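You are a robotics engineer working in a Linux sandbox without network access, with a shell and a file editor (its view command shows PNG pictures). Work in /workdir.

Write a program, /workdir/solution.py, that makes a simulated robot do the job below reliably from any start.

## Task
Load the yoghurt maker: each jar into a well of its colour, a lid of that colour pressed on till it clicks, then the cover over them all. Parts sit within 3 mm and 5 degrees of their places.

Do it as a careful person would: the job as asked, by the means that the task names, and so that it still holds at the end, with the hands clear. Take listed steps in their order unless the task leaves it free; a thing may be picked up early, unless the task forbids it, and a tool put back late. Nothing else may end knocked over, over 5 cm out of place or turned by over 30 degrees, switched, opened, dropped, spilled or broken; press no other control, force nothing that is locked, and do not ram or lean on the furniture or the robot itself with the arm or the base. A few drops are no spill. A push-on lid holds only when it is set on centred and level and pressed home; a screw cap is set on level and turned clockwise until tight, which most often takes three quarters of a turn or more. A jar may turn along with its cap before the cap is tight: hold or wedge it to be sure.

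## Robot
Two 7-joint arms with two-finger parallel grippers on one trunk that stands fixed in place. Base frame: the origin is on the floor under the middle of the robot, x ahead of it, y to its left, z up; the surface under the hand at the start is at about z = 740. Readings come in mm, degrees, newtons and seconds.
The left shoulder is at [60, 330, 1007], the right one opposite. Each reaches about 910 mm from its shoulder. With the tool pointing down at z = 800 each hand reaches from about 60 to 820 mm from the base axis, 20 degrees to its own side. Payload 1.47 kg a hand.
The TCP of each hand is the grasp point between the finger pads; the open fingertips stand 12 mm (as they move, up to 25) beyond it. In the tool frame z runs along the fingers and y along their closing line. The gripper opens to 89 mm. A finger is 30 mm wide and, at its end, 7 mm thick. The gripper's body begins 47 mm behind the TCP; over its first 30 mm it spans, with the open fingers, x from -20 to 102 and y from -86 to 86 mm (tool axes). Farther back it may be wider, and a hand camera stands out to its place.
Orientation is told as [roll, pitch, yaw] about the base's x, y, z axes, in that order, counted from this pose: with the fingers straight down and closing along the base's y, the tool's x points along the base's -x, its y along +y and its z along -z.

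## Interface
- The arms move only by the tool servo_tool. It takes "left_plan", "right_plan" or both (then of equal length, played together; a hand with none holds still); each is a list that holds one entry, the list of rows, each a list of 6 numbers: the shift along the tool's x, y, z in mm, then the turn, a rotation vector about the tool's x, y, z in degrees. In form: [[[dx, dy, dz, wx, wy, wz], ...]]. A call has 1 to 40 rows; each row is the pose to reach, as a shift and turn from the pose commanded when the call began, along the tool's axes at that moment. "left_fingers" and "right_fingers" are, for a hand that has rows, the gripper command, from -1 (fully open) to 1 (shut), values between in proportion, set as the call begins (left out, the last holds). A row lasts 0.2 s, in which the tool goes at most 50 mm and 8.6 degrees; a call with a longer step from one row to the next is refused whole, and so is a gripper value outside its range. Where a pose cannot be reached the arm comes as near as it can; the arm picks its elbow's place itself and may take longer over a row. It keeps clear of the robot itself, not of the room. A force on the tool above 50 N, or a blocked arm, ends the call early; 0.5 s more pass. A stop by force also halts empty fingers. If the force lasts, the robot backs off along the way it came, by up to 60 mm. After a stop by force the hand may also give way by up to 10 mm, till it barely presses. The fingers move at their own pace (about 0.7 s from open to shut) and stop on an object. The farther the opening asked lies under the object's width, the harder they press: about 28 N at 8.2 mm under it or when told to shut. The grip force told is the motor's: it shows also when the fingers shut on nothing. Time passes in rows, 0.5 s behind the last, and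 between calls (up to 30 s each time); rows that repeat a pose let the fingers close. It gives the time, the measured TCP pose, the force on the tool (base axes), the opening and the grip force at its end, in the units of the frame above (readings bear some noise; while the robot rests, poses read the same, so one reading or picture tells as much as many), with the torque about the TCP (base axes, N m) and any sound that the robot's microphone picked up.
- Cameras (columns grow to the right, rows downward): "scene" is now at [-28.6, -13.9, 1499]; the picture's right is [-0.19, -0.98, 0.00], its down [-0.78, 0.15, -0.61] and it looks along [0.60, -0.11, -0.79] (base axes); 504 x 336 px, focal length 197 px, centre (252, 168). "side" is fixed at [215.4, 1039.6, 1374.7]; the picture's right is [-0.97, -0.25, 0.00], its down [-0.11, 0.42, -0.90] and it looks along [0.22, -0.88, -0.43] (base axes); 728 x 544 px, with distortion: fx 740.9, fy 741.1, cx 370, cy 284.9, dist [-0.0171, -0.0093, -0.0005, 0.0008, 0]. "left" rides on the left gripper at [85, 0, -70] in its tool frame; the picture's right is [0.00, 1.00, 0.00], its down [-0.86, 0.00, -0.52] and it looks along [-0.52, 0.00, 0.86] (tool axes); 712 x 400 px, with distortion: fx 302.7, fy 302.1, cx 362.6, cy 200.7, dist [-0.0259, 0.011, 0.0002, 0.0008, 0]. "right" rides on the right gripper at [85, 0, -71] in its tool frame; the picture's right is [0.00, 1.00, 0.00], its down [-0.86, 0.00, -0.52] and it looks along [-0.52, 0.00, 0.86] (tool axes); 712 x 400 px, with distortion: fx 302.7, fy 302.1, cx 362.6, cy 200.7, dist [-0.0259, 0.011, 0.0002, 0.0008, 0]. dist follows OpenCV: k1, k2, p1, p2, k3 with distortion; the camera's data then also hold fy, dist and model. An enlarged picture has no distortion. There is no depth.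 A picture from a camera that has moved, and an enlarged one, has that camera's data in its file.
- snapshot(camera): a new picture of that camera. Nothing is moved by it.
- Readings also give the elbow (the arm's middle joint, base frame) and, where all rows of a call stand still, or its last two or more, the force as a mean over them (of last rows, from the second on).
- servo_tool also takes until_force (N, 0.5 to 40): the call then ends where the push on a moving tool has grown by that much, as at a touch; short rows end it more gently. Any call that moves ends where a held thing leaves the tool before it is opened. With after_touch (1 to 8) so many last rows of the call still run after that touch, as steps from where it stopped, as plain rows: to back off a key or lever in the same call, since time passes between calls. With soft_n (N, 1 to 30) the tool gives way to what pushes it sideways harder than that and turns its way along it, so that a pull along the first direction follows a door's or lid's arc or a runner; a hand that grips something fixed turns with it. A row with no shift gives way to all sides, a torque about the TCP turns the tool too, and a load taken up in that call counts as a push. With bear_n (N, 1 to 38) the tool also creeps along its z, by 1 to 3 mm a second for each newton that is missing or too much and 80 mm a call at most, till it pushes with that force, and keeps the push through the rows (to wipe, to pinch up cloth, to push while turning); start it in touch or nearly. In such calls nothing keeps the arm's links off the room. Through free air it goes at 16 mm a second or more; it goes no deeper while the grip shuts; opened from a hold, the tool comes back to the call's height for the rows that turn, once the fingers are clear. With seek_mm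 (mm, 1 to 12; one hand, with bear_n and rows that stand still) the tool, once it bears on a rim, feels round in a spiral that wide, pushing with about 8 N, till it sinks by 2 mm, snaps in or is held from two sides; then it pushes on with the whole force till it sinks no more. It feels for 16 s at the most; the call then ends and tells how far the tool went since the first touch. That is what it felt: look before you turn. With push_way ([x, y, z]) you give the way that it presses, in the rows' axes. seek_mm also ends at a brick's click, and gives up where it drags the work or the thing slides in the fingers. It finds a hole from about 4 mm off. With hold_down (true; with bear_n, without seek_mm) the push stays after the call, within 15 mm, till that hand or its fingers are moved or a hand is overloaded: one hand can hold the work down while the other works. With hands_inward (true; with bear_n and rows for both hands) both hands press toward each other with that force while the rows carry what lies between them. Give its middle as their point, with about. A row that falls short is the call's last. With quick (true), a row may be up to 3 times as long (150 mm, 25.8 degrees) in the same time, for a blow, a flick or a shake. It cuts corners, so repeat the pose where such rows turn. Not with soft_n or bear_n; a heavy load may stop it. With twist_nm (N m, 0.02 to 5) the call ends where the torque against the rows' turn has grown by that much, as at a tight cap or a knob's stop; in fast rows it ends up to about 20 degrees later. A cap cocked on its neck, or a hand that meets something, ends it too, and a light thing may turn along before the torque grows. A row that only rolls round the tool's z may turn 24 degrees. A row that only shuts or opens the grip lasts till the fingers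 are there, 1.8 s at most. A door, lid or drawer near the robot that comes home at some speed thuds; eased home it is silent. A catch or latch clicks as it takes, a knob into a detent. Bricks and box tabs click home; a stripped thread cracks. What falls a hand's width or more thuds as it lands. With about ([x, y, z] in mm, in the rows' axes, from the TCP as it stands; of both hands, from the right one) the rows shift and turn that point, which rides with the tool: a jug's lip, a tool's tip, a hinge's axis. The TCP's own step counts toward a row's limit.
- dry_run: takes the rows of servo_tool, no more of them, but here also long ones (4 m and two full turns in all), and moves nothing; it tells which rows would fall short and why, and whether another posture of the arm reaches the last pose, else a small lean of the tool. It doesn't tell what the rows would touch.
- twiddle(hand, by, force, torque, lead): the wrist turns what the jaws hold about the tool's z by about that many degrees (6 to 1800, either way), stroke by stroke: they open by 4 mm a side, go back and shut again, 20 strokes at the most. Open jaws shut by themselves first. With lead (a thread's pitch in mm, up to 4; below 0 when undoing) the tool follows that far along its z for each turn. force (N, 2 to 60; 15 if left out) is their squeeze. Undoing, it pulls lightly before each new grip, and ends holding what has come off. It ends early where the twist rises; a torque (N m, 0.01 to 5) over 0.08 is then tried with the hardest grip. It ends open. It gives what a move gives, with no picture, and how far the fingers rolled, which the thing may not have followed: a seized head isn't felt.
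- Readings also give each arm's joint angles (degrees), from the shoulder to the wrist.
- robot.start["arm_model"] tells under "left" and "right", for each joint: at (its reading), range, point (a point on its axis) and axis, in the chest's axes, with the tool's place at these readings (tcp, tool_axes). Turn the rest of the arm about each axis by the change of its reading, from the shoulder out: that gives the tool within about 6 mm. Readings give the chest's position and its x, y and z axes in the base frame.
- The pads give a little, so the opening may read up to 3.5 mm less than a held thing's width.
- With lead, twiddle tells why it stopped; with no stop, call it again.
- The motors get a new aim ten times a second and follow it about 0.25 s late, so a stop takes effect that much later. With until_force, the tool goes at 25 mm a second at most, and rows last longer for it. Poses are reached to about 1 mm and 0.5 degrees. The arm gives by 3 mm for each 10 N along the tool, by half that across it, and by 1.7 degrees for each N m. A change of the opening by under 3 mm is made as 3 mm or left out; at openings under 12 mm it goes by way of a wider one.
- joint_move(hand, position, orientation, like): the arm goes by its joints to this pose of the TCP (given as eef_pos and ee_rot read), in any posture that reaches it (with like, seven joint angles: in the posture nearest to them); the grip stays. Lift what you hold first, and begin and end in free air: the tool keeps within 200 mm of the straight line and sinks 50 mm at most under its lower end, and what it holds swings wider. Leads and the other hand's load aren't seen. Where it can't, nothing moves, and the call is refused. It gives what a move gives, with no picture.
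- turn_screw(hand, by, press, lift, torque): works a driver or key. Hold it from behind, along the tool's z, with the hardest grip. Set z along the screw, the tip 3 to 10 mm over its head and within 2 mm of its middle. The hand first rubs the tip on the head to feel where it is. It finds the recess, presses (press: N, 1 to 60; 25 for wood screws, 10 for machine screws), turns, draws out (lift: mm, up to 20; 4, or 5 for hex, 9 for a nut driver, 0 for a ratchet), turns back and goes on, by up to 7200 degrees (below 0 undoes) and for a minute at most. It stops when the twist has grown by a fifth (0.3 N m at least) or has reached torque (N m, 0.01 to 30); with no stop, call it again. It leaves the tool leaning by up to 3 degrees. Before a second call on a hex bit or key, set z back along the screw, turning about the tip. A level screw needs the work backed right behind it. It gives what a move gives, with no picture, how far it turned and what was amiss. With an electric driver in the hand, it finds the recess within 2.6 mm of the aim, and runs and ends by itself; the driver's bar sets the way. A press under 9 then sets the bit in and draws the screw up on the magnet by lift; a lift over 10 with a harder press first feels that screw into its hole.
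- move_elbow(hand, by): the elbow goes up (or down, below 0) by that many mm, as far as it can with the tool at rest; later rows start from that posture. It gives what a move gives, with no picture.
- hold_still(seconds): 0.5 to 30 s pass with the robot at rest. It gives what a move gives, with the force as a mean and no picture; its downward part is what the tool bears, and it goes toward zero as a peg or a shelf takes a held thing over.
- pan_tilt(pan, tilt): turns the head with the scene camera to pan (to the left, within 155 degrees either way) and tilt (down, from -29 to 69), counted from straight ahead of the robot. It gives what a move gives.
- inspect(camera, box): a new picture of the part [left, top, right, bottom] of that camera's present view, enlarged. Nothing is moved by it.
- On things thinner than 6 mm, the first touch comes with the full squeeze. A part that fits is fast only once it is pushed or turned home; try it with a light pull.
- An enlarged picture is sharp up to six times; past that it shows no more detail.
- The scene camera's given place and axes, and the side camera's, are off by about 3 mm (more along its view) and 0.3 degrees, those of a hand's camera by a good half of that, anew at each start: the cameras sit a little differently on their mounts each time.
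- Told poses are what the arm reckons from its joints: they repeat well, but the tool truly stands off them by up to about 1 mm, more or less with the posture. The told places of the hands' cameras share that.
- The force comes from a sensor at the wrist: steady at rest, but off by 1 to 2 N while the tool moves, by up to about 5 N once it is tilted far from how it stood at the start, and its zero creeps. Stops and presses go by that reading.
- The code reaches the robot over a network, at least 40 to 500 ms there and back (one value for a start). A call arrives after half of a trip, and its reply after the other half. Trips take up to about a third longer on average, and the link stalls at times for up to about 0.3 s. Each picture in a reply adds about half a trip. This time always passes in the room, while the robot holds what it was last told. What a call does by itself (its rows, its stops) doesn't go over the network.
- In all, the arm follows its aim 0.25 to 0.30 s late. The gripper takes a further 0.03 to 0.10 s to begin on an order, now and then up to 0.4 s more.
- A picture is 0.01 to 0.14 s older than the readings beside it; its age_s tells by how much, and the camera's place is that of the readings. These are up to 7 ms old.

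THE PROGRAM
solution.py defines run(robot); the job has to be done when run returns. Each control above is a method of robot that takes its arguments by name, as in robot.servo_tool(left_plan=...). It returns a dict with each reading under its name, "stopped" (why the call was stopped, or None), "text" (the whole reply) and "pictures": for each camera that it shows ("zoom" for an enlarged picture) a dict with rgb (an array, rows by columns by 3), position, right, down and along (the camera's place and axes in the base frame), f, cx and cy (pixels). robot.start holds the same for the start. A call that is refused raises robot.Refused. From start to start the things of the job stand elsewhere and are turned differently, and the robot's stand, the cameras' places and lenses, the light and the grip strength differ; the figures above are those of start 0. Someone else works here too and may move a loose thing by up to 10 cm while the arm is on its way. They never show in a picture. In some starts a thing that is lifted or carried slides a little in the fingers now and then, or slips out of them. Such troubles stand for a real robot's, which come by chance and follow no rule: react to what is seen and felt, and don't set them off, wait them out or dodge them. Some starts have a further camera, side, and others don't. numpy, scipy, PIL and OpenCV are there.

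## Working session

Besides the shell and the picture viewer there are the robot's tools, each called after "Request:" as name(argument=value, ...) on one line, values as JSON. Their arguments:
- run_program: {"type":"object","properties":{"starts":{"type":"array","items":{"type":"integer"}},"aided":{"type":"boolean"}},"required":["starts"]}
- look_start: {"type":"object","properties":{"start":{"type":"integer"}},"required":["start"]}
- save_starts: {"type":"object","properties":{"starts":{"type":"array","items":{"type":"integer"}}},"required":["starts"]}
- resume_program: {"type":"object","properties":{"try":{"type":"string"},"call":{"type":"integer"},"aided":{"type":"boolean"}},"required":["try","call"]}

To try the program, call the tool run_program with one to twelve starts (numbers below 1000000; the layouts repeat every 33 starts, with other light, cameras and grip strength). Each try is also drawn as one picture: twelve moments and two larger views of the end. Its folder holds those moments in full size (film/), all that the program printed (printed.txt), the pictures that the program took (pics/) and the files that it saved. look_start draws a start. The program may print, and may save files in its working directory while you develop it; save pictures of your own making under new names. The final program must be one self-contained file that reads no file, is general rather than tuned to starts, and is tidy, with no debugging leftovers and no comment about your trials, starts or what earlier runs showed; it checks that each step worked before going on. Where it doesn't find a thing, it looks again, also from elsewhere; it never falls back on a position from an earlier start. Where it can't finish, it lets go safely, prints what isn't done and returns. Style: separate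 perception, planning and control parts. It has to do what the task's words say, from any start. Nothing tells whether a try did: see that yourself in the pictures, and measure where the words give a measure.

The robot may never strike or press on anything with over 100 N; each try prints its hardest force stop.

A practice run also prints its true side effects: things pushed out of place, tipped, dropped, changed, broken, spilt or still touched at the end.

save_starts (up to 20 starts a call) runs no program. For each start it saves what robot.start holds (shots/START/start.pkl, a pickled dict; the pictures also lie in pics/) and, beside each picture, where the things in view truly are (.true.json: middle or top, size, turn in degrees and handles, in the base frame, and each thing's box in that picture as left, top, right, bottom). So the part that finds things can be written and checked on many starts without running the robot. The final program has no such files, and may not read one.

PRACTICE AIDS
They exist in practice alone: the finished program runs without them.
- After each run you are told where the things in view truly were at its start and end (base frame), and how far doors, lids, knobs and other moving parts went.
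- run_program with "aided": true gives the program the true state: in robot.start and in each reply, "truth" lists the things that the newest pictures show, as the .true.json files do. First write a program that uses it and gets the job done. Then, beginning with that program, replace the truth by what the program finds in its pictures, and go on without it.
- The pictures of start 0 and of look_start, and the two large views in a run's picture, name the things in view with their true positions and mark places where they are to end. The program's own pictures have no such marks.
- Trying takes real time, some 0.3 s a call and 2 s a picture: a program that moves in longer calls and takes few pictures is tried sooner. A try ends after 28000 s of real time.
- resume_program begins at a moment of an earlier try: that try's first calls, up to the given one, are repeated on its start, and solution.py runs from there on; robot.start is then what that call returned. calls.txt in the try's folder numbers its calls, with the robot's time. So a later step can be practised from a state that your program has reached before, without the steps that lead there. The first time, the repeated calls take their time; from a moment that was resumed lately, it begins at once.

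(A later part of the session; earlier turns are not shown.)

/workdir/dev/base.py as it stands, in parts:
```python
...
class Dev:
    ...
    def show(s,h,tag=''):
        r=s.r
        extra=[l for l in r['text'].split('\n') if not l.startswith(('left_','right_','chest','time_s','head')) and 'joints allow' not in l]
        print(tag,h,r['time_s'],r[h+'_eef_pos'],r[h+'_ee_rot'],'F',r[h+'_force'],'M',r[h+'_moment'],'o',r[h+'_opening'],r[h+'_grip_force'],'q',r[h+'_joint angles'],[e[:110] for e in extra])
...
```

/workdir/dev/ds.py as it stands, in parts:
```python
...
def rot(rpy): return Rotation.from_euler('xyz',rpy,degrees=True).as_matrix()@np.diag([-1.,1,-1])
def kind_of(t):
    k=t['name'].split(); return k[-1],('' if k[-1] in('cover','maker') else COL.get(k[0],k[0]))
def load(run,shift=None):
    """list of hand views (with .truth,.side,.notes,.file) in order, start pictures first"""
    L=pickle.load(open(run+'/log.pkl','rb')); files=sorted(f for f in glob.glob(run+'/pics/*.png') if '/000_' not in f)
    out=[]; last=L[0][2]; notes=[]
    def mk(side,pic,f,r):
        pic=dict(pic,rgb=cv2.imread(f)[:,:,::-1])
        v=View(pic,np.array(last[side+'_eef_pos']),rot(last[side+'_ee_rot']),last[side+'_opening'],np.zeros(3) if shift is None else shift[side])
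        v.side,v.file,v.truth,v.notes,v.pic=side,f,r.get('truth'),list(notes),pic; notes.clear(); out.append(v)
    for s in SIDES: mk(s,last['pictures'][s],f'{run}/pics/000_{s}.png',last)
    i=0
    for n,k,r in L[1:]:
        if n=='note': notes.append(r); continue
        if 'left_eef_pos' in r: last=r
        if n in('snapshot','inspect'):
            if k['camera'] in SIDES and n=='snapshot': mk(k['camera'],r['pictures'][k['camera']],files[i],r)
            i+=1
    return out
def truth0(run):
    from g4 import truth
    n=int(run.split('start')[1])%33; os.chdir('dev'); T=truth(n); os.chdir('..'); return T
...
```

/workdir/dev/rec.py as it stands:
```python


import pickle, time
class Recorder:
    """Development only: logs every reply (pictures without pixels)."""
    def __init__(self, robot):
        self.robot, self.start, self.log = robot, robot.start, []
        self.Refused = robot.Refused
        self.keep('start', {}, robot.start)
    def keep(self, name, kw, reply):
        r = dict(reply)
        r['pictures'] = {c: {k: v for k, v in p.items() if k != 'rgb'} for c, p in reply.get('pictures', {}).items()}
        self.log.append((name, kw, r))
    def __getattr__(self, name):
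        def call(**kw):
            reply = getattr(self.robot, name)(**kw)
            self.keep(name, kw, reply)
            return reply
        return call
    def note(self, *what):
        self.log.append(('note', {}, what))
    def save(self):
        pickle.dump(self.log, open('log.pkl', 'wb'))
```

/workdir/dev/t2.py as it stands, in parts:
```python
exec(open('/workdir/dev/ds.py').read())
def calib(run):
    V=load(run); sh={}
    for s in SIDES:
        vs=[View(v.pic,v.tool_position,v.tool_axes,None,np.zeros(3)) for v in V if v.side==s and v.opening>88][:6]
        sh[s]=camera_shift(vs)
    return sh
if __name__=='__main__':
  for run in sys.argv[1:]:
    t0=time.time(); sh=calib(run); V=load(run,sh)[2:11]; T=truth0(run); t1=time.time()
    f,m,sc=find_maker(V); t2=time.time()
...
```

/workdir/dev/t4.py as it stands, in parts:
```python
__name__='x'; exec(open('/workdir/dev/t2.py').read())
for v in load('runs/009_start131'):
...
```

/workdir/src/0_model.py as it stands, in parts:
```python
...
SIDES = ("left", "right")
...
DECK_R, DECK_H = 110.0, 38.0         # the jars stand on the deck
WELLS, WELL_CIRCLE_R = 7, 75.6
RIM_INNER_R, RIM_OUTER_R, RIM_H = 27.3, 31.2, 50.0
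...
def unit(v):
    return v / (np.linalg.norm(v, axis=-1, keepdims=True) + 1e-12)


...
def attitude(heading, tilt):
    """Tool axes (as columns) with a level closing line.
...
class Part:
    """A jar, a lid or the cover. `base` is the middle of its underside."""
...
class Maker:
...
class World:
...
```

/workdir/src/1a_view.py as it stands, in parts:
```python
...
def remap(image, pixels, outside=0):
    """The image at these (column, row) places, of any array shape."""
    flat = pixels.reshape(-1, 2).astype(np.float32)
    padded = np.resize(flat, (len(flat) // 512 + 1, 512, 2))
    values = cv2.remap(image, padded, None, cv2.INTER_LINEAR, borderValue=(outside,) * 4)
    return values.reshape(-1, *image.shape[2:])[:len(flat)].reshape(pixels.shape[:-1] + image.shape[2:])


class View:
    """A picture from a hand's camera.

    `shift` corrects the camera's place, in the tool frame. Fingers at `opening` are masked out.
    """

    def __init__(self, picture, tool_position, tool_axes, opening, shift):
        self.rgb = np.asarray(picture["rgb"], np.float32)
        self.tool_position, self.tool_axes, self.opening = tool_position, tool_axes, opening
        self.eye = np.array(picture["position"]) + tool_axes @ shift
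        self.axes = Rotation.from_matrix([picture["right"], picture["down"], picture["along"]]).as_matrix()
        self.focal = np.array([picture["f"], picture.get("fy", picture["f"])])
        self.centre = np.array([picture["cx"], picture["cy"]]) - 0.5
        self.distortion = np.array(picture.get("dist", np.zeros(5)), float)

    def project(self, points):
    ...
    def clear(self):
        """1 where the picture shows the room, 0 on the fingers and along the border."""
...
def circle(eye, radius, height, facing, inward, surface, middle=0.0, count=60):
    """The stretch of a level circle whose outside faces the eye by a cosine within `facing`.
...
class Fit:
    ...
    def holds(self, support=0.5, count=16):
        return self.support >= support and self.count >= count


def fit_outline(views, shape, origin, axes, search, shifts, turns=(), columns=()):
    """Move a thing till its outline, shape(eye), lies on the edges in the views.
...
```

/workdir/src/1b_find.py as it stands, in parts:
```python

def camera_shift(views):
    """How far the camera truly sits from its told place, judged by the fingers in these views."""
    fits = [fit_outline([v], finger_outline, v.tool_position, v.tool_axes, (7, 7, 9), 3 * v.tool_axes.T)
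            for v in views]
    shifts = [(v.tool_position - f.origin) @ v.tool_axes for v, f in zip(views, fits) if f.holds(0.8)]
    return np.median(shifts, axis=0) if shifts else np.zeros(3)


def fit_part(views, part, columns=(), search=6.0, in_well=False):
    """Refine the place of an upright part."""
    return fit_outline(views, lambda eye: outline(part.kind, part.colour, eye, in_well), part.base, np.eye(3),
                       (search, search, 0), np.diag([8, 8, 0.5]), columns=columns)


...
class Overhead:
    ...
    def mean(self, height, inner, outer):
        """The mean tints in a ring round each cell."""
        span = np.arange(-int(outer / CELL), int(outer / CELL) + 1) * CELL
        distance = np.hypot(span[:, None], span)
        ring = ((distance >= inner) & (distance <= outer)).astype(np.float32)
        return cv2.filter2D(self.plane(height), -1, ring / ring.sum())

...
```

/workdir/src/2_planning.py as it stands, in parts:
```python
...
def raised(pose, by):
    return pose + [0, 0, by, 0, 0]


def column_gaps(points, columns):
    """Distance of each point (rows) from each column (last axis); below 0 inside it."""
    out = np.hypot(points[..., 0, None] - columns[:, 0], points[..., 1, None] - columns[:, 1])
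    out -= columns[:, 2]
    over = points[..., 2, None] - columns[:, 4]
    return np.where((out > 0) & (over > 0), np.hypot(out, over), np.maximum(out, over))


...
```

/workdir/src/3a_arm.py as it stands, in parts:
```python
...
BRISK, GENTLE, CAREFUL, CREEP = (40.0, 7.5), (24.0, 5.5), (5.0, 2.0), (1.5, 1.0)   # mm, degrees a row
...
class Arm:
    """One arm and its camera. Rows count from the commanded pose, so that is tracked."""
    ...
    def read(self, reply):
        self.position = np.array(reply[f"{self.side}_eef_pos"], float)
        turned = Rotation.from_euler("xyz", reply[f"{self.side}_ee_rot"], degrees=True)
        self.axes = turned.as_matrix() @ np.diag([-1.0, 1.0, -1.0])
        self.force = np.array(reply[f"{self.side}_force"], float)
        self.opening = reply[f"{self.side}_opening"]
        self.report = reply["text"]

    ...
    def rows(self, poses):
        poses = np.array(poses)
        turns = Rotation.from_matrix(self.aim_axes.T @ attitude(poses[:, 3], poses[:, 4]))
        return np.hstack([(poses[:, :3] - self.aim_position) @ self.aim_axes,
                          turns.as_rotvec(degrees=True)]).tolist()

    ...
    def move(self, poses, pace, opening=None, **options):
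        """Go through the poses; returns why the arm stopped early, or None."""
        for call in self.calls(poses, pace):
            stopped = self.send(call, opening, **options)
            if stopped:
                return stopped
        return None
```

```bash
cd /workdir; python3 - <<'E'
s=open('src/1a_view.py').read()
a=s.index('class View:'); b=s.index('        self.focal =')
s=s[:a]+'''def picture_axes(picture):
    """The camera's right, down and along, as rows."""
    return Rotation.from_matrix([picture["right"], picture["down"], picture["along"]]).as_matrix()


class Camera:
    """How a camera sits on its hand: as told, and how far it truly is from there (`shift`)."""

    def __init__(self, picture, tool_position, tool_axes):
        self.place = (picture["position"] - tool_position) @ tool_axes
        self.turn = picture_axes(picture) @ tool_axes
        self.shift = np.zeros(3)

    def calibrate(self, pictures):
        """Find the shift from where the fully open fingers show in these pictures."""
        errors = []
        for view in (View(picture, self, None) for picture in pictures):
            fit = fit_outline([view], finger_outline, view.tool_position, view.tool_axes,
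                              (7.5, 7.5, 10.5), 4 * view.tool_axes.T)
            if fit.holds(0.8):
                errors.append((view.tool_position - fit.origin) @ view.tool_axes)
        if errors:
            self.shift = self.shift + np.median(errors, axis=0)


class View:
    """A picture from a hand's camera; the fingers, standing at `opening`, are masked out."""

    def __init__(self, picture, camera, opening):
        self.rgb, self.opening = np.asarray(picture["rgb"], np.float32), opening
        self.axes = picture_axes(picture)
        self.tool_axes = self.axes.T @ camera.turn
        self.tool_position = picture["position"] - self.tool_axes @ camera.place
        self.eye = picture["position"] + self.tool_axes @ camera.shift
'''+s[b:]
open('src/1a_view.py','w').write(s)
s=open('src/1b_find.py').read()
a=s.index('def camera_shift'); b=s.index('def fit_part')
s=s[:a]+s[b:]
open('src/1b_find.py','w').write(s)
s=open('dev/ds.py').read()
a=s.index('def load('); b=s.index('def truth0')
s=s[:a]+'''def load(run,cal=True):
    """list of hand views (with .truth,.side,.notes,.file) in order, start pictures first"""
    L=pickle.load(open(run+'/log.pkl','rb')); files=sorted(f for f in glob.glob(run+'/pics/*.png') if '/000_' not in f)
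    raw=[]; last=L[0][2]; notes=[]
    cams={s:Camera(last['pictures'][s],np.array(last[s+'_eef_pos']),rot(last[s+'_ee_rot'])) for s in SIDES}
    def mk(side,pic,f,r):
        raw.append((side,dict(pic,rgb=cv2.imread(f)[:,:,::-1]),f,r.get('truth'),list(notes),last[side+'_opening'])); notes.clear()
    for s in SIDES: mk(s,last['pictures'][s],f'{run}/pics/000_{s}.png',last)
    i=0
    for n,k,r in L[1:]:
        if n=='note': notes.append(r); continue
        if 'left_eef_pos' in r: last=r
        if n in('snapshot','inspect'):
            if k['camera'] in SIDES and n=='snapshot': mk(k['camera'],r['pictures'][k['camera']],files[i],r)
            i+=1
    if cal:
        for s in SIDES: cams[s].calibrate([r[1] for r in raw if r[0]==s and r[5]>88][:4])
    out=[]
    for side,pic,f,truth,notes,o in raw:
        v=View(pic,cams[side],o); v.side,v.file,v.truth,v.notes,v.pic,v.camera=side,f,truth,notes,pic,cams[side]; out.append(v)
    return out
'''+s[b:]
open('dev/ds.py','w').write(s)
s=open('dev/t2.py').read()
a=s.index('def calib'); b=s.index("if __name__")
s=s[:a]+s[b:]
s=s.replace("sh=calib(run); V=load(run,sh)[2:11];","V=load(run)[2:11]; sh=np.r_[V[0].camera.shift,V[-1].camera.shift];")
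open('dev/t2.py','w').write(s)
E
sed -i 's/WELLS, WELL_CIRCLE_R = 7, 75.6/WELLS, WELL_CIRCLE_R = 7, 75.0/' src/0_model.py
OMP_NUM_THREADS=1 python3 dev/t2.py runs/009_* | cut -c1-170 | grep -v "missed \[\]"
```

```text
runs/009_start104 [-2.03 -0.88 -0.83  0.11  1.99 -0.1 ] maker [ 0.49 -0.5  -0.82] -0.01 brybyry 0.78 0.84 2207
   jar 7 min [  0.8    0.56 245.  ] mean err [0.56 0.45] max [1.   1.01] | false [('yellow', 0.45, 0.23, 99, 549, -369), ('yellow', 0.5, 0.22, 101, 560, 106)]
   lid 7 min [  0.64   0.82 195.  ] mean err [-0.13 -0.25] max [0.57 1.53] | false [('red', 0.56, 0.31, 38, 1025, -314), ('yellow', 0.43, 0.23, 83, 687, 181)]
   cover 1 min [  0.78   0.31 158.  ] mean err [ 0.35 -0.78] max [0.35 0.78] | false [('', 0.35, 0.14, 63, 928, 312), ('', 0.33, 0.14, 86, 926, -65)]
runs/009_start106 [-0.33 -1.1  -2.   -0.21  1.42  1.26] maker [-0.92  0.39 -1.03] -0.17 brybyry 0.8 0.78 2136
   jar 7 min [  0.76   0.63 221.  ] mean err [-0.76 -0.15] max [1.4  0.63] | false [('yellow', 0.49, 0.24, 110, 592, 81), ('yellow', 0.57, 0.17, 70, 519, -233)]
   lid 7 min [  0.66   0.8  183.  ] mean err [-1.6   0.22] max [2.85 0.81] | false [('yellow', 0.46, 0.25, 100, 613, -29), ('yellow', 0.42, 0.23, 71, 540, 202)]
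   cover 1 min [  0.78   0.32 187.  ] mean err [-1.93  1.07] max [1.93 1.07] | false [('', 0.43, 0.13, 111, 742, 47), ('', 0.39, 0.12, 101, 742, 121)]
runs/009_start111 [ 1.54  1.35  0.5   1.19 -0.4  -0.68] maker [-1.69  1.36 -0.72] -0.08 brybyry 0.81 0.61 1929
   jar 7 min [  0.85   0.51 210.  ] mean err [-1.99  1.17] max [3.82 2.24] | false [('red', 0.48, 0.21, 138, 515, -134), ('yellow', 0.17, 0.21, 95, 915, 53)]
   lid 7 min [  0.84   0.58 172.  ] mean err [-2.27  0.91] max [3.37 1.48] | false [('red', 0.62, 0.29, 72, 968, -259), ('yellow', 0.36, 0.22, 69, 597, 128)]
   cover 1 min [  0.81   0.42 234.  ] mean err [-0.98  2.22] max [0.98 2.22] | false [('', 0.36, 0.16, 73, 929, 390), ('', 0.36, 0.15, 95, 929, 16)]
runs/009_start112 [ 0.61  2.17 -7.35 -1.94  0.87  4.8 ] maker [-0.28 -0.63 -2.08] 0.12 brybyry 0.73 0.61 1850
   jar 7 min [  0.79   0.51 204.  ] mean err [-0.01  0.32] max [1.25 1.52] | false [('yellow', 0.5, 0.25, 111, 562, 159), ('red', 0.56, 0.21, 86, 508, 243)]
   lid 7 min [  0.85   0.61 162.  ] mean err [-0.88 -0.69] max [2.35 1.89] | false [('red', 0.53, 0.37, 59, 1022, -210), ('red', 0.36, 0.26, 83, 663, 275)]
   cover 1 min [  0.66   0.36 224.  ] mean err [-0.41  0.14] max [0.41 0.14] | false [('', 0.33, 0.15, 100, 799, 260), ('', 0.36, 0.14, 88, 921, 164)]
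runs/009_start116 [-0.07  0.43  0.39 -0.69 -1.65  0.62] maker [-0.2   1.77  1.13] -0.01 brybyry 0.86 0.84 2146
   jar 7 min [  0.86   0.66 304.  ] mean err [-0.05  0.62] max [1.31 1.03] | false [('red', 0.49, 0.24, 81, 435, -240), ('yellow', 0.72, 0.22, 60, 486, -475)]
   lid 7 min [  0.82   0.79 127.  ] mean err [-0.3   1.04] max [0.89 1.68] | false [('yellow', 0.48, 0.42, 43, 1015, -486), ('red', 0.67, 0.3, 57, 920, -359)]
   cover 1 min [  0.78   0.38 205.  ] mean err [-0.47  2.02] max [0.47 2.02] | false [('', 0.37, 0.14, 66, 929, 255), ('', 0.4, 0.1, 49, 882, 369)]
runs/009_start119 [-2.9  -0.76  2.93  2.99 -1.25  0.3 ] maker [-0.8   0.66 -1.74] 0.09 brybyry 0.79 0.64 1801
   jar 7 min [  0.77   0.49 223.  ] mean err [-1.21  1.02] max [2.06 1.51] | false [('yellow', 0.61, 0.24, 107, 579, 104), ('yellow', 0.52, 0.2, 87, 606, -353)]
   lid 7 min [  0.85   0.61 198.  ] mean err [-1.06  0.15] max [2.12 1.  ] | false [('red', 0.56, 0.27, 39, 1021, -259), ('red', 0.37, 0.26, 92, 679, 229)]
   cover 1 min [  0.81   0.37 203.  ] mean err [-1.03  1.59] max [1.03 1.59] | false [('', 0.38, 0.13, 91, 738, 215), ('', 0.45, 0.11, 45, 933, -264)]
runs/009_start120 [ 2.29 -1.32 -3.21 -0.35 -0.3  -3.35] maker [-2.3  -0.04 -0.09] 0.03 brybyry 0.78 0.56 1604
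   jar 7 min [  0.82   0.61 251.  ] mean err [-1.71 -0.39] max [3.25 1.38] | false [('yellow', 0.53, 0.22, 97, 556, 210), ('red', 0.4, 0.22, 114, 553, 21)]
   lid 7 min [  0.79   0.58 188.  ] mean err [-1.63 -0.23] max [2.27 0.53] | false [('red', 0.39, 0.3, 99, 701, 266), ('red', 0.55, 0.27, 45, 1019, -262)]
   cover 1 min [  0.77   0.42 241.  ] mean err [-1.83 -0.18] max [1.83 0.18] | false [('', 0.42, 0.13, 60, 936, 250), ('', 0.41, 0.13, 85, 924, -17)]
runs/009_start129 [ 1.59  0.74 -2.71 -2.47 -1.85  3.77] maker [-0.12 -1.09 -0.34] -0.09 brybyry 0.77 0.76 2290
   jar 7 min [  0.84   0.57 237.  ] mean err [ 0.8  -0.61] max [1.29 1.27] | false [('yellow', 0.52, 0.21, 98, 630, 164), ('yellow', 0.62, 0.18, 70, 688, -444)]
   lid 7 min [  0.88   0.75 237.  ] mean err [ 0.   -1.03] max [1.08 2.08] | false [('red', 0.52, 0.33, 52, 1023, -215), ('red', 0.39, 0.31, 94, 623, 269)]
   cover 1 min [  0.8    0.46 231.  ] mean err [-0.82 -1.28] max [0.82 1.28] | false [('', 0.38, 0.17, 113, 801, 256), ('', 0.32, 0.13, 72, 926, 16)]
runs/009_start131 [ 0.06  0.87 -1.13  0.31 -0.66  4.6 ] maker [0.58 1.1  0.03] -0.0 brybyry 0.85 0.82 2388
   jar 7 min [  0.76   0.65 236.  ] mean err [0.18 0.64] max [0.73 0.93] | false [('red', 0.5, 0.21, 101, 503, -195), ('red', 0.47, 0.21, 106, 497, -5)]
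   lid 7 min [  0.85   0.75 193.  ] mean err [0.23 1.38] max [0.86 1.87] | false [('red', 0.63, 0.33, 74, 973, -309), ('yellow', 0.5, 0.23, 83, 596, -7)]
   cover 1 min [  0.8    0.39 201.  ] mean err [0.81 2.14] max [0.81 2.14] | false [('', 0.43, 0.13, 72, 893, -246), ('', 0.39, 0.13, 66, 917, 329)]
runs/009_start99 [ 0.19 -0.45 -2.65 -1.66  1.31  0.15] maker [-1.06 -0.81 -0.08] -0.39 brybyry 0.82 0.55 1701
   jar 7 min [  0.75   0.47 165.  ] mean err [-1.35 -1.06] max [2.17 1.49] | false [('red', 0.41, 0.23, 49, 406, 14), ('yellow', 0.38, 0.23, 55, 409, -220)]
   lid 7 min [ 0.78  0.51 68.  ] mean err [-1.21 -0.55] max [2.5  1.46] | false [('red', 0.61, 0.27, 65, 870, -260), ('yellow', 0.58, 0.21, 69, 479, 9)]
   cover 1 min [  0.74   0.28 202.  ] mean err [0.79 0.45] max [0.79 0.45] | false [('', 0.34, 0.14, 56, 935, 377), ('', 0.4, 0.12, 56, 929, 329)]
```

```bash
cd /workdir; cat > dev/t4.py <<'E'
exec(open('/workdir/dev/ds.py').read())
SURVEY = {"left": [(620, 300, 40), (620, 190, 40), (620, 10, 40), (520, 0, 20), (520, 210, 20)],
          "right": [(620, -450, 40), (620, -210, 40), (520, -200, 20), (520, -430, 20)]}
A=[];B=[];Mt=[]
for run in sorted(glob.glob('runs/009*')):
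    L=pickle.load(open(run+'/log.pkl','rb'))
    for s in SIDES:
        rd=[];cm=[];it=iter(SURVEY[s]); mm=[]
        for n,k,r in L:
            if 'left_eef_pos' in r: last=r
            if n=='start' or n=='snapshot' and k['camera']==s:
                pic=r['pictures'][s]; R=rot(last[s+'_ee_rot']); p=np.array(last[s+'_eef_pos'])
                mm.append(np.r_[(pic['position']-p)@R,Rotation.from_matrix(picture_axes(pic)@R).as_euler('xyz',degrees=True)])
                if n=='start': continue
                x,y,t=next(it); g=np.array([x,y,1075.]); Rg=attitude(0,t)
                rd.append(np.r_[p-g,Rotation.from_matrix(R@Rg.T).as_rotvec(degrees=True)])
                cm.append(np.r_[(pic['position']-g)@Rg,Rotation.from_matrix(picture_axes(pic)@Rg).as_euler('xyz',degrees=True)])
        A.append(np.std(rd,0,ddof=1));B.append(np.std(cm,0,ddof=1)); Mt.append(np.r_[mm[0],np.mean(mm[1:],0),np.std(mm[1:],0,ddof=1)])
print('reading sd',np.mean(A,0),'camera sd',np.mean(B,0)); Mt=np.array(Mt); print(Mt[:8]); print(Mt.mean(0)); print(Mt.std(0))
E
OMP_NUM_THREADS=1 python3 dev/t4.py
```

```text
reading sd [0.44 0.58 0.44 0.12 0.22 0.16] camera sd [0.59 0.68 0.6  0.12 0.17 0.12]
[[ 85.08   0.7  -69.95  -0.03  31.18 -90.    84.46  -0.16 -70.33   0.01  31.04 -90.09   0.37   0.72   1.12   0.07   0.18   0.11]
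 [ 85.38  -0.72 -71.55  -0.02  31.23 -90.06  85.51   0.27 -72.14   0.01  31.06 -90.04   0.54   0.56   0.24   0.04   0.09   0.07]
 [ 84.8    0.5  -69.5   -0.02  31.07 -90.04  84.62  -0.42 -69.74   0.08  31.12 -90.09   0.43   0.47   0.17   0.05   0.07   0.03]
 [ 85.7    0.3  -72.6   -0.17  31.07 -90.17  85.3    0.07 -72.38   0.07  31.2  -90.08   0.08   0.21   0.44   0.04   0.07   0.09]
 [ 84.22   0.   -69.85   0.05  31.11 -90.03  85.08   0.41 -69.58  -0.05  31.19 -90.09   0.5    0.62   0.3    0.03   0.05   0.11]
 [ 85.32   0.82 -72.15  -0.03  31.05 -90.06  85.52  -0.77 -72.21  -0.01  31.24 -89.97   0.19   0.34   0.42   0.02   0.05   0.04]
 [ 85.28  -0.4  -69.55  -0.    31.11 -89.92  84.22   0.68 -70.2    0.13  31.13 -89.9    0.45   0.54   0.36   0.03   0.05   0.08]
 [ 84.4    0.2  -72.6   -0.04  31.14 -89.94  86.29  -0.3  -72.01   0.09  31.14 -89.92   0.36   0.66   0.2    0.07   0.03   0.08]]
[ 85.07   0.08 -70.97  -0.02  31.15 -90.02  85.16  -0.03 -70.98   0.02  31.13 -90.01   0.37   0.49   0.35   0.05   0.07   0.07]
[0.46 0.45 1.19 0.06 0.05 0.07 0.68 0.4  1.06 0.06 0.05 0.07 0.14 0.19 0.21 0.03 0.04 0.03]
```

```bash
cd /workdir; cat > dev/exp_noise.py <<'E'
def run(robot):
    robot = Recorder(robot)
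    a = Arm(robot, 'left')
    M=[t for t in robot.start['truth'] if t['name']=='yoghurt maker'][0]['centre']
    base=np.array([M[0]-20,M[1]+30,930,0,20.])
    a.move([raised(a.pose, 10), raised(base,120), base], BRISK)
    p0,R0=a.aim_position.copy(),a.aim_axes.copy(); cur=np.zeros(3)
    for d,step in (([0,0,0],40),([0,100,0],40),([0,0,0],40),([0,1,0],5),([0,2,0],5),([1,2,0],5),([1,2,-1],5),([0,0,0],5),([0,0,-30],5),([0,0,0],5),([0,0,-30],5),([0.3,0,-30],5),([0.6,0,-30],5),([0,0,0],20)):
        d=np.array(d,float); n=int(np.linalg.norm(d-cur)/step)+1
        r=robot.servo_tool(left_plan=[[[*((d-cur)@R0*(i+1)/n),0,0,0] for i in range(n)]]); cur=d
        out=[np.array(r['left_eef_pos'])-p0-d]
        out.append(robot.snapshot(camera='left')['pictures']['left']['position']-p0-d-R0@[85,0,-70])
        r2=robot.hold_still(seconds=1)
        out.append(np.array(r2['left_eef_pos'])-p0-d)
        out.append(robot.snapshot(camera='left')['pictures']['left']['position']-p0-d-R0@[85,0,-70])
        print(d,*[o.round(1) for o in out],r['left_ee_rot'],r2['left_ee_rot'])
    robot.save()
E
cat src/0_model.py src/2_planning.py src/3a_arm.py dev/rec.py dev/exp_noise.py > solution.py
```

```text
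(no output)
```

Request:
run_program(starts=[99], aided=true)

```text
start 99: the program ran to its end; ended at 71 s after 58 calls; force stops 0; side effects: none; picture: runs/010_start99/film.png
truly, at the start (base frame, mm): yoghurt maker middle [580.0, -152.0, 765.0], turned -92.0 degrees; blueberry yoghurt jar middle [576.0, 103.0, 772.0], turned -176.0 degrees; maple yoghurt jar middle [581.0, 24.0, 772.0], turned -68.0 degrees; strawberry yoghurt jar middle [429.0, 230.0, 772.0], turned 46.0 degrees; maple yoghurt jar middle [486.0, 18.0, 772.0], turned -95.0 degrees; blueberry yoghurt jar middle [682.0, 220.0, 772.0], turned -104.0 degrees; strawberry yoghurt jar middle [683.0, 25.0, 772.0], turned -53.0 degrees; maple yoghurt jar middle [492.0, 103.0, 772.0], turned -107.0 degrees; yoghurt maker cover middle [584.0, -417.0, 796.0], turned -85.0 degrees; blue jar lid middle [591.0, 191.0, 747.0], turned -133.0 degrees; yellow jar lid middle [400.0, -309.0, 747.0], turned 141.0 degrees; red jar lid middle [369.0, -70.0, 747.0], turned -16.0 degrees; yellow jar lid middle [403.0, 147.0, 747.0], turned -177.0 degrees; blue jar lid middle [407.0, -490.0, 747.0], turned 114.0 degrees; red jar lid middle [402.0, 16.0, 747.0], turned 5.0 degrees; yellow jar lid middle [401.0, -221.0, 747.0], turned 171.0 degrees
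truly, at the end (base frame, mm): yoghurt maker middle [580.0, -152.0, 765.0], turned -92.0 degrees; blueberry yoghurt jar middle [576.0, 103.0, 772.0], turned -176.0 degrees; maple yoghurt jar middle [581.0, 24.0, 772.0], turned -68.0 degrees; strawberry yoghurt jar middle [429.0, 230.0, 772.0], turned 46.0 degrees; maple yoghurt jar middle [486.0, 18.0, 772.0], turned -95.0 degrees; blueberry yoghurt jar middle [682.0, 220.0, 772.0], turned -104.0 degrees; strawberry yoghurt jar middle [683.0, 25.0, 772.0], turned -53.0 degrees; maple yoghurt jar middle [492.0, 103.0, 772.0], turned -107.0 degrees; yoghurt maker cover middle [584.0, -417.0, 796.0], turned -85.0 degrees; blue jar lid middle [591.0, 191.0, 747.0], turned -133.0 degrees; yellow jar lid middle [400.0, -309.0, 747.0], turned 141.0 degrees; red jar lid middle [369.0, -70.0, 747.0], turned -16.0 degrees; yellow jar lid middle [403.0, 147.0, 747.0], turned -177.0 degrees; blue jar lid middle [407.0, -490.0, 747.0], turned 114.0 degrees; red jar lid middle [402.0, 16.0, 747.0], turned 5.0 degrees; yellow jar lid middle [401.0, -221.0, 747.0], turned 171.0 degrees
[0. 0. 0.] [ 0.  -0.5 -0.2] [-0.7 -0.8 -0.1] [ 0.1 -0.5 -0.2] [-0.6 -0.8 -0.1] [1.6, 19.2, 154.8] [1.5, 19.2, 154.8]
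[  0. 100.   0.] [-4.7 -8.3  2.9] [-2.6 -9.5  1.5] [-4.3 -8.   3. ] [-2.7 -9.5  1.4] [0.1, 17.6, 156.6] [0.0, 17.5, 156.6]
[0. 0. 0.] [ 4.9  3.3 -0.3] [ 5.9  3.  -0.9] [ 4.9  2.4 -0.2] [ 5.8  3.1 -0.8] [1.3, 18.1, 156.3] [1.6, 18.4, 156.3]
[0. 1. 0.] [ 4.8  1.9 -0.1] [ 5.8  2.8 -0.8] [4.7 2.1 0. ] [ 5.8  2.8 -0.8] [1.6, 18.4, 156.3] [1.5, 18.3, 156.3]
[0. 2. 0.] [ 4.5  1.4 -0.4] [ 5.7  2.3 -1.2] [ 4.6  1.5 -0.4] [ 5.7  2.3 -1.2] [1.6, 18.3, 156.3] [1.6, 18.3, 156.3]
[1. 2. 0.] [ 3.9  1.4 -0.1] [ 5.1  2.  -1. ] [ 4.   1.4 -0.2] [ 5.1  2.  -0.9] [1.5, 18.3, 156.2] [1.5, 18.3, 156.2]
[ 1.  2. -1.] [4.4 1.1 0.6] [ 5.3  1.8 -0.3] [4.4 1.1 0.5] [ 5.4  1.6 -0.2] [1.6, 18.4, 156.2] [1.6, 18.4, 156.2]
[0. 0. 0.] [5.1 2.5 0. ] [ 5.9  3.  -1. ] [ 5.   2.4 -0.1] [ 6.  3. -1.] [1.6, 18.4, 156.3] [1.6, 18.4, 156.3]
[  0.   0. -30.] [ -6.1 -12.9  -2.7] [-0.3 -9.4 -2.2] [-0.9 -6.9 -0.3] [ 0.7 -8.3 -2.3] [1.4, 17.4, 155.9] [0.0, 17.5, 156.6]
[0. 0. 0.] [-0.3 -6.8 -9. ] [ -0.1 -10.6 -10.4] [-0.3 -6.8 -9. ] [ -0.1 -10.5 -10.4] [-1.6, 17.8, 156.0] [-1.5, 17.8, 156.0]
[  0.   0. -30.] [-0.7 -6.9  0. ] [ 1.  -8.1 -2. ] [-0.7 -6.7 -0.5] [ 1.  -8.1 -2.1] [0.0, 17.5, 156.6] [0.0, 17.5, 156.6]
[  0.3   0.  -30. ] [-1.  -6.7 -0.5] [ 0.7 -8.1 -2.1] [-1.  -6.7 -0.5] [ 0.7 -8.2 -2.1] [0.0, 17.5, 156.6] [0.0, 17.5, 156.6]
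[  0.6   0.  -30. ] [-1.3 -6.7 -0.5] [ 0.4 -8.1 -2.1] [-1.3 -6.7 -0.5] [ 0.4 -8.1 -2.1] [0.0, 17.5, 156.6] [0.0, 17.5, 156.6]
[0. 0. 0.] [-0.1 -6.8 -9.5] [  0.5 -10.5 -10.1] [-0.1 -7.2 -9. ] [  0.4 -10.5 -10. ] [-1.4, 17.5, 156.2] [-1.5, 17.7, 156.1]
```

```bash
cd /workdir; python3 - <<'E'
import pickle
L=pickle.load(open('runs/010_start99/log.pkl','rb'))
seen=set()
for n,k,r in L[1:12]:
    if n=='servo_tool':
        print(r['stopped'],[l[:400] for l in r['text'].split('\n') if not l.startswith(('left_','right_','chest','time_s','head'))])
E
python3 - <<'E'
s=open('/workdir/dev/exp_noise.py').read()
s=s.replace("    a = Arm(robot, 'left')\n","    a = Arm(robot, 'right')\n    a.move([np.array([*(a.reach.shoulder + [300, 90 * a.mirror, 70]), 0, 0])], BRISK)\n    a = Arm(robot, 'left')\n")
open('/workdir/dev/exp_noise.py','w').write(s)
E
cat src/0_model.py src/2_planning.py src/3a_arm.py dev/rec.py dev/exp_noise.py > solution.py
```

```text
None ["left joints allow a turn about the tool's z of: [140.0, -210.0]"]
None ['left hand out of reach, approached as far as the arm can: row 6 (row 6: the arm would meet the other arm; short by 3.0 mm and 2.0 degrees)', "left joints allow a turn about the tool's z of: [0.0, -160.0]"]
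None ["left joints allow a turn about the tool's z of: [0.0, -160.0]"]
None ["left joints allow a turn about the tool's z of: [180.0, -160.0]"]
None ["left joints allow a turn about the tool's z of: [0.0, -160.0]"]
```

Request:
run_program(starts=[99], aided=true)

```text
start 99: the program ran to its end; ended at 79 s after 60 calls; force stops 0; side effects: none; picture: runs/011_start99/film.png
truly, at the start (base frame, mm): yoghurt maker middle [580.0, -152.0, 765.0], turned -92.0 degrees; blueberry yoghurt jar middle [576.0, 103.0, 772.0], turned -176.0 degrees; maple yoghurt jar middle [581.0, 24.0, 772.0], turned -68.0 degrees; strawberry yoghurt jar middle [429.0, 230.0, 772.0], turned 46.0 degrees; maple yoghurt jar middle [486.0, 18.0, 772.0], turned -95.0 degrees; blueberry yoghurt jar middle [682.0, 220.0, 772.0], turned -104.0 degrees; strawberry yoghurt jar middle [683.0, 25.0, 772.0], turned -53.0 degrees; maple yoghurt jar middle [492.0, 103.0, 772.0], turned -107.0 degrees; yoghurt maker cover middle [584.0, -417.0, 796.0], turned -85.0 degrees; blue jar lid middle [591.0, 191.0, 747.0], turned -133.0 degrees; yellow jar lid middle [400.0, -309.0, 747.0], turned 141.0 degrees; red jar lid middle [369.0, -70.0, 747.0], turned -16.0 degrees; yellow jar lid middle [403.0, 147.0, 747.0], turned -177.0 degrees; blue jar lid middle [407.0, -490.0, 747.0], turned 114.0 degrees; red jar lid middle [402.0, 16.0, 747.0], turned 5.0 degrees; yellow jar lid middle [401.0, -221.0, 747.0], turned 171.0 degrees
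truly, at the end (base frame, mm): yoghurt maker middle [580.0, -152.0, 765.0], turned -92.0 degrees; blueberry yoghurt jar middle [576.0, 103.0, 772.0], turned -176.0 degrees; maple yoghurt jar middle [581.0, 24.0, 772.0], turned -68.0 degrees; strawberry yoghurt jar middle [429.0, 230.0, 772.0], turned 46.0 degrees; maple yoghurt jar middle [486.0, 18.0, 772.0], turned -95.0 degrees; blueberry yoghurt jar middle [682.0, 220.0, 772.0], turned -104.0 degrees; strawberry yoghurt jar middle [683.0, 25.0, 772.0], turned -53.0 degrees; maple yoghurt jar middle [492.0, 103.0, 772.0], turned -107.0 degrees; yoghurt maker cover middle [584.0, -417.0, 796.0], turned -85.0 degrees; blue jar lid middle [591.0, 191.0, 747.0], turned -133.0 degrees; yellow jar lid middle [400.0, -309.0, 747.0], turned 141.0 degrees; red jar lid middle [369.0, -70.0, 747.0], turned -16.0 degrees; yellow jar lid middle [403.0, 147.0, 747.0], turned -177.0 degrees; blue jar lid middle [407.0, -490.0, 747.0], turned 114.0 degrees; red jar lid middle [402.0, 16.0, 747.0], turned 5.0 degrees; yellow jar lid middle [401.0, -221.0, 747.0], turned 171.0 degrees
[0. 0. 0.] [-0.2  0.  -0.4] [-0.8 -0.1 -0.8] [-0.2  0.2 -0.6] [-0.8 -0.1 -0.8] [0.2, 20.0, -179.8] [0.2, 20.0, -179.8]
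[  0. 100.   0.] [-0.2  1.   0.1] [-0.6  0.2 -0.6] [-0.4  0.5 -0.4] [-0.7  0.1 -0.6] [0.2, 20.1, -179.7] [0.2, 20.0, -179.8]
[0. 0. 0.] [-0.1  0.2 -1.1] [-0.6 -0.1 -1. ] [-0.2  0.2 -0.8] [-0.6  0.1 -0.9] [0.0, 19.9, -179.7] [0.2, 20.0, -179.8]
[0. 1. 0.] [ 0.1  0.5 -0.8] [-0.4  0.1 -1. ] [ 0.   0.5 -0.8] [-0.4  0.  -1. ] [0.2, 20.0, -179.8] [0.2, 20.0, -179.8]
[0. 2. 0.] [ 0.3  0.5 -0.6] [ 0.  -0.1 -0.9] [ 0.2  0.3 -0.6] [ 0.  -0.1 -0.9] [0.2, 20.0, -179.8] [0.2, 20.0, -179.8]
[1. 2. 0.] [-0.8  0.3 -0.6] [-1.  -0.1 -0.9] [-0.8  0.3 -0.6] [-1.  -0.1 -0.9] [0.2, 20.0, -179.8] [0.2, 20.0, -179.8]
[ 1.  2. -1.] [ 0.2  0.2 -1. ] [-0.2 -0.3 -0.9] [ 0.2  0.2 -0.8] [-0.2 -0.3 -0.9] [0.1, 20.0, -179.8] [0.2, 20.0, -179.8]
[0. 0. 0.] [-0.7  0.3 -0.8] [-0.9 -0.3 -0.8] [-0.6  0.3 -0.5] [-0.8 -0.2 -0.8] [0.1, 20.0, -179.8] [0.2, 20.0, -179.8]
[  0.   0. -30.] [-0.2  0.2 -0.3] [-0.4  0.1 -0.6] [-0.2  0.3 -0.3] [-0.4  0.1 -0.4] [0.1, 20.0, -179.8] [0.2, 20.0, -179.8]
[0. 0. 0.] [-0.4  0.3 -0.5] [-0.6  0.  -0.7] [-0.2  0.2 -0.8] [-0.6  0.1 -0.8] [0.2, 20.0, -179.8] [0.2, 20.0, -179.8]
[  0.   0. -30.] [-0.2  0.2 -1. ] [-0.4 -0.1 -1. ] [-0.2  0.2 -0.8] [-0.4 -0.1 -0.8] [0.1, 20.0, -179.8] [0.2, 20.0, -179.8]
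[  0.3   0.  -30. ] [-0.5  0.2 -0.8] [-0.7 -0.1 -0.8] [-0.5  0.2 -0.8] [-0.7 -0.1 -0.8] [0.2, 20.0, -179.8] [0.2, 20.0, -179.8]
[  0.6   0.  -30. ] [-0.8  0.2 -0.8] [-1.  -0.1 -0.8] [-0.8  0.2 -0.8] [-1.  -0.1 -0.8] [0.2, 20.0, -179.8] [0.2, 20.0, -179.8]
[0. 0. 0.] [-0.1  0.2 -0.8] [-0.6 -0.1 -0.8] [-0.1  0.2 -0.8] [-0.6 -0.1 -0.9] [0.2, 20.0, -179.8] [0.2, 20.0, -179.8]
```

```bash
cd /workdir; cat > src/1c_room.py <<'E'


# ---- The room: heights from pairs of views ----

ROOM_CORNER, ROOM_CELL, ROOM_SHAPE = (200.0, -800.0), 5.0, (200, 290)


def stereo_points(first, second):
    """Points on the textured surfaces that both views show."""
    if (second.eye - first.eye) @ first.axes[0] < 0:
        first, second = second, first
    baseline = np.linalg.norm(second.eye - first.eye)
    right = (second.eye - first.eye) / baseline
    down = unit(np.cross(first.axes[2], right))
    focal, most = 180.0, 16 * int(baseline / 16)          # so nothing nearer than 180 mm is found
    rows, columns = np.mgrid[-120:120, -215 - most:215]
    rays = (columns[..., None] * right + rows[..., None] * down) / focal + np.cross(right, down)
    images, masks = [], []
    for view in (first, second):
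        pixels = view.project(view.eye + 500 * rays)
        grey = cv2.GaussianBlur(view.rgb.mean(axis=2), (0, 0), 0.8)
        images.append(remap(grey * 150 / np.median(grey), pixels))
        masks.append(remap(view.clear, pixels) > 0.99)
    matcher = cv2.StereoSGBM_create(0, most, 5, P1=200, P2=1600, disp12MaxDiff=1, uniquenessRatio=12,
                                    speckleWindowSize=120, speckleRange=2, mode=cv2.STEREO_SGBM_MODE_HH)
    disparity = matcher.compute(*(np.clip(0.8 * image, 0, 255).astype(np.uint8) for image in images)) / 16
    there = np.dstack([columns - columns.min() - disparity, rows - rows.min()])
    slopes = [cv2.Sobel(image, -1, 1, 0) / 8 for image in (images[0], remap(images[1], there))]
    energy, other, shared = (cv2.blur(a * b, (9, 9)) for a, b in (slopes[:1] * 2, slopes[1:] * 2, slopes))
    good = (disparity > 4) & masks[0] & (remap(np.float32(masks[1]), there) > 0.99)
    good &= (energy > 1.0) & (shared > 0.7 * np.sqrt(abs(energy * other)))
    good = cv2.morphologyEx(np.uint8(good), cv2.MORPH_OPEN, np.ones((3, 3))) > 0
    return first.eye + rays[good] * (focal * baseline / disparity[good])[:, None]


def map_room(pairs, world):
    """The heights of what stands round the job; the job's own things are left out."""
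    points = np.vstack([stereo_points(*pair) for pair in pairs])
    points = points[points[:, 2] > world.table_z + 15]
    points = points[column_gaps(points, world.columns()).min(axis=1) > 18]
    cells = np.round((points[:, :2] - ROOM_CORNER) / ROOM_CELL).astype(int)
    inside = ((cells >= 0) & (cells < ROOM_SHAPE)).all(axis=1)
    heights = np.zeros(ROOM_SHAPE)
    np.maximum.at(heights, tuple(cells[inside].T), points[inside, 2])
    return heights
E
cat > dev/t5.py <<'E'
exec(open('/workdir/dev/ds.py').read())
TB=pickle.load(open('dev/table.pkl','rb'))
def world_of(run):
    T=truth0(run); M=[t for t in T if t['name']=='yoghurt maker'][0]
    m=Maker([*M['centre'][:2],740],M['yaw']+270,['blue','yellow','red','yellow','blue','red','yellow'])
    return World(m,[Part(*kind_of(t),np.array([*t['centre'][:2],740.])) for t in T if t is not M])
if __name__=='__main__':
  ims=[]
  for run in sys.argv[1:]:
    V=load(run)[2:11]; w=world_of(run); t0=time.time()
    H=map_room([(V[0],V[1]),(V[1],V[2]),(V[5],V[6])],w); print(time.time()-t0)
    H=getattr(H,'heights',H)
    im=cv2.applyColorMap(np.uint8(np.clip((H-740)/300,0,1)*255),cv2.COLORMAP_TURBO); im[H<741]=0
    im=cv2.resize(im[::-1,::-1],None,fx=2,fy=2,interpolation=cv2.INTER_NEAREST)
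    for x,y,r,_,_ in w.columns(): cv2.circle(im,(int(580-1-(y+800)/2.5),int(400-1-(x-200)/2.5)),int(r/2.5),(255,255,255),1)
    cv2.putText(im,run[-8:],(5,390),0,.5,(255,255,255)); ims.append(im)
  while len(ims)%3: ims.append(ims[0]*0)
  cv2.imwrite('dev/t.png',np.vstack([np.hstack(ims[i:i+3]) for i in range(0,len(ims),3)]))
E
OMP_NUM_THREADS=1 python3 dev/t5.py runs/009_start{99,104,106,111,112,116,119,120,131}
```

```text
0.4936237335205078
0.434781551361084
0.4316713809967041
0.4586811065673828
0.41124725341796875
0.4276163578033447
0.42325806617736816
0.4127323627471924
0.4310951232910156
```

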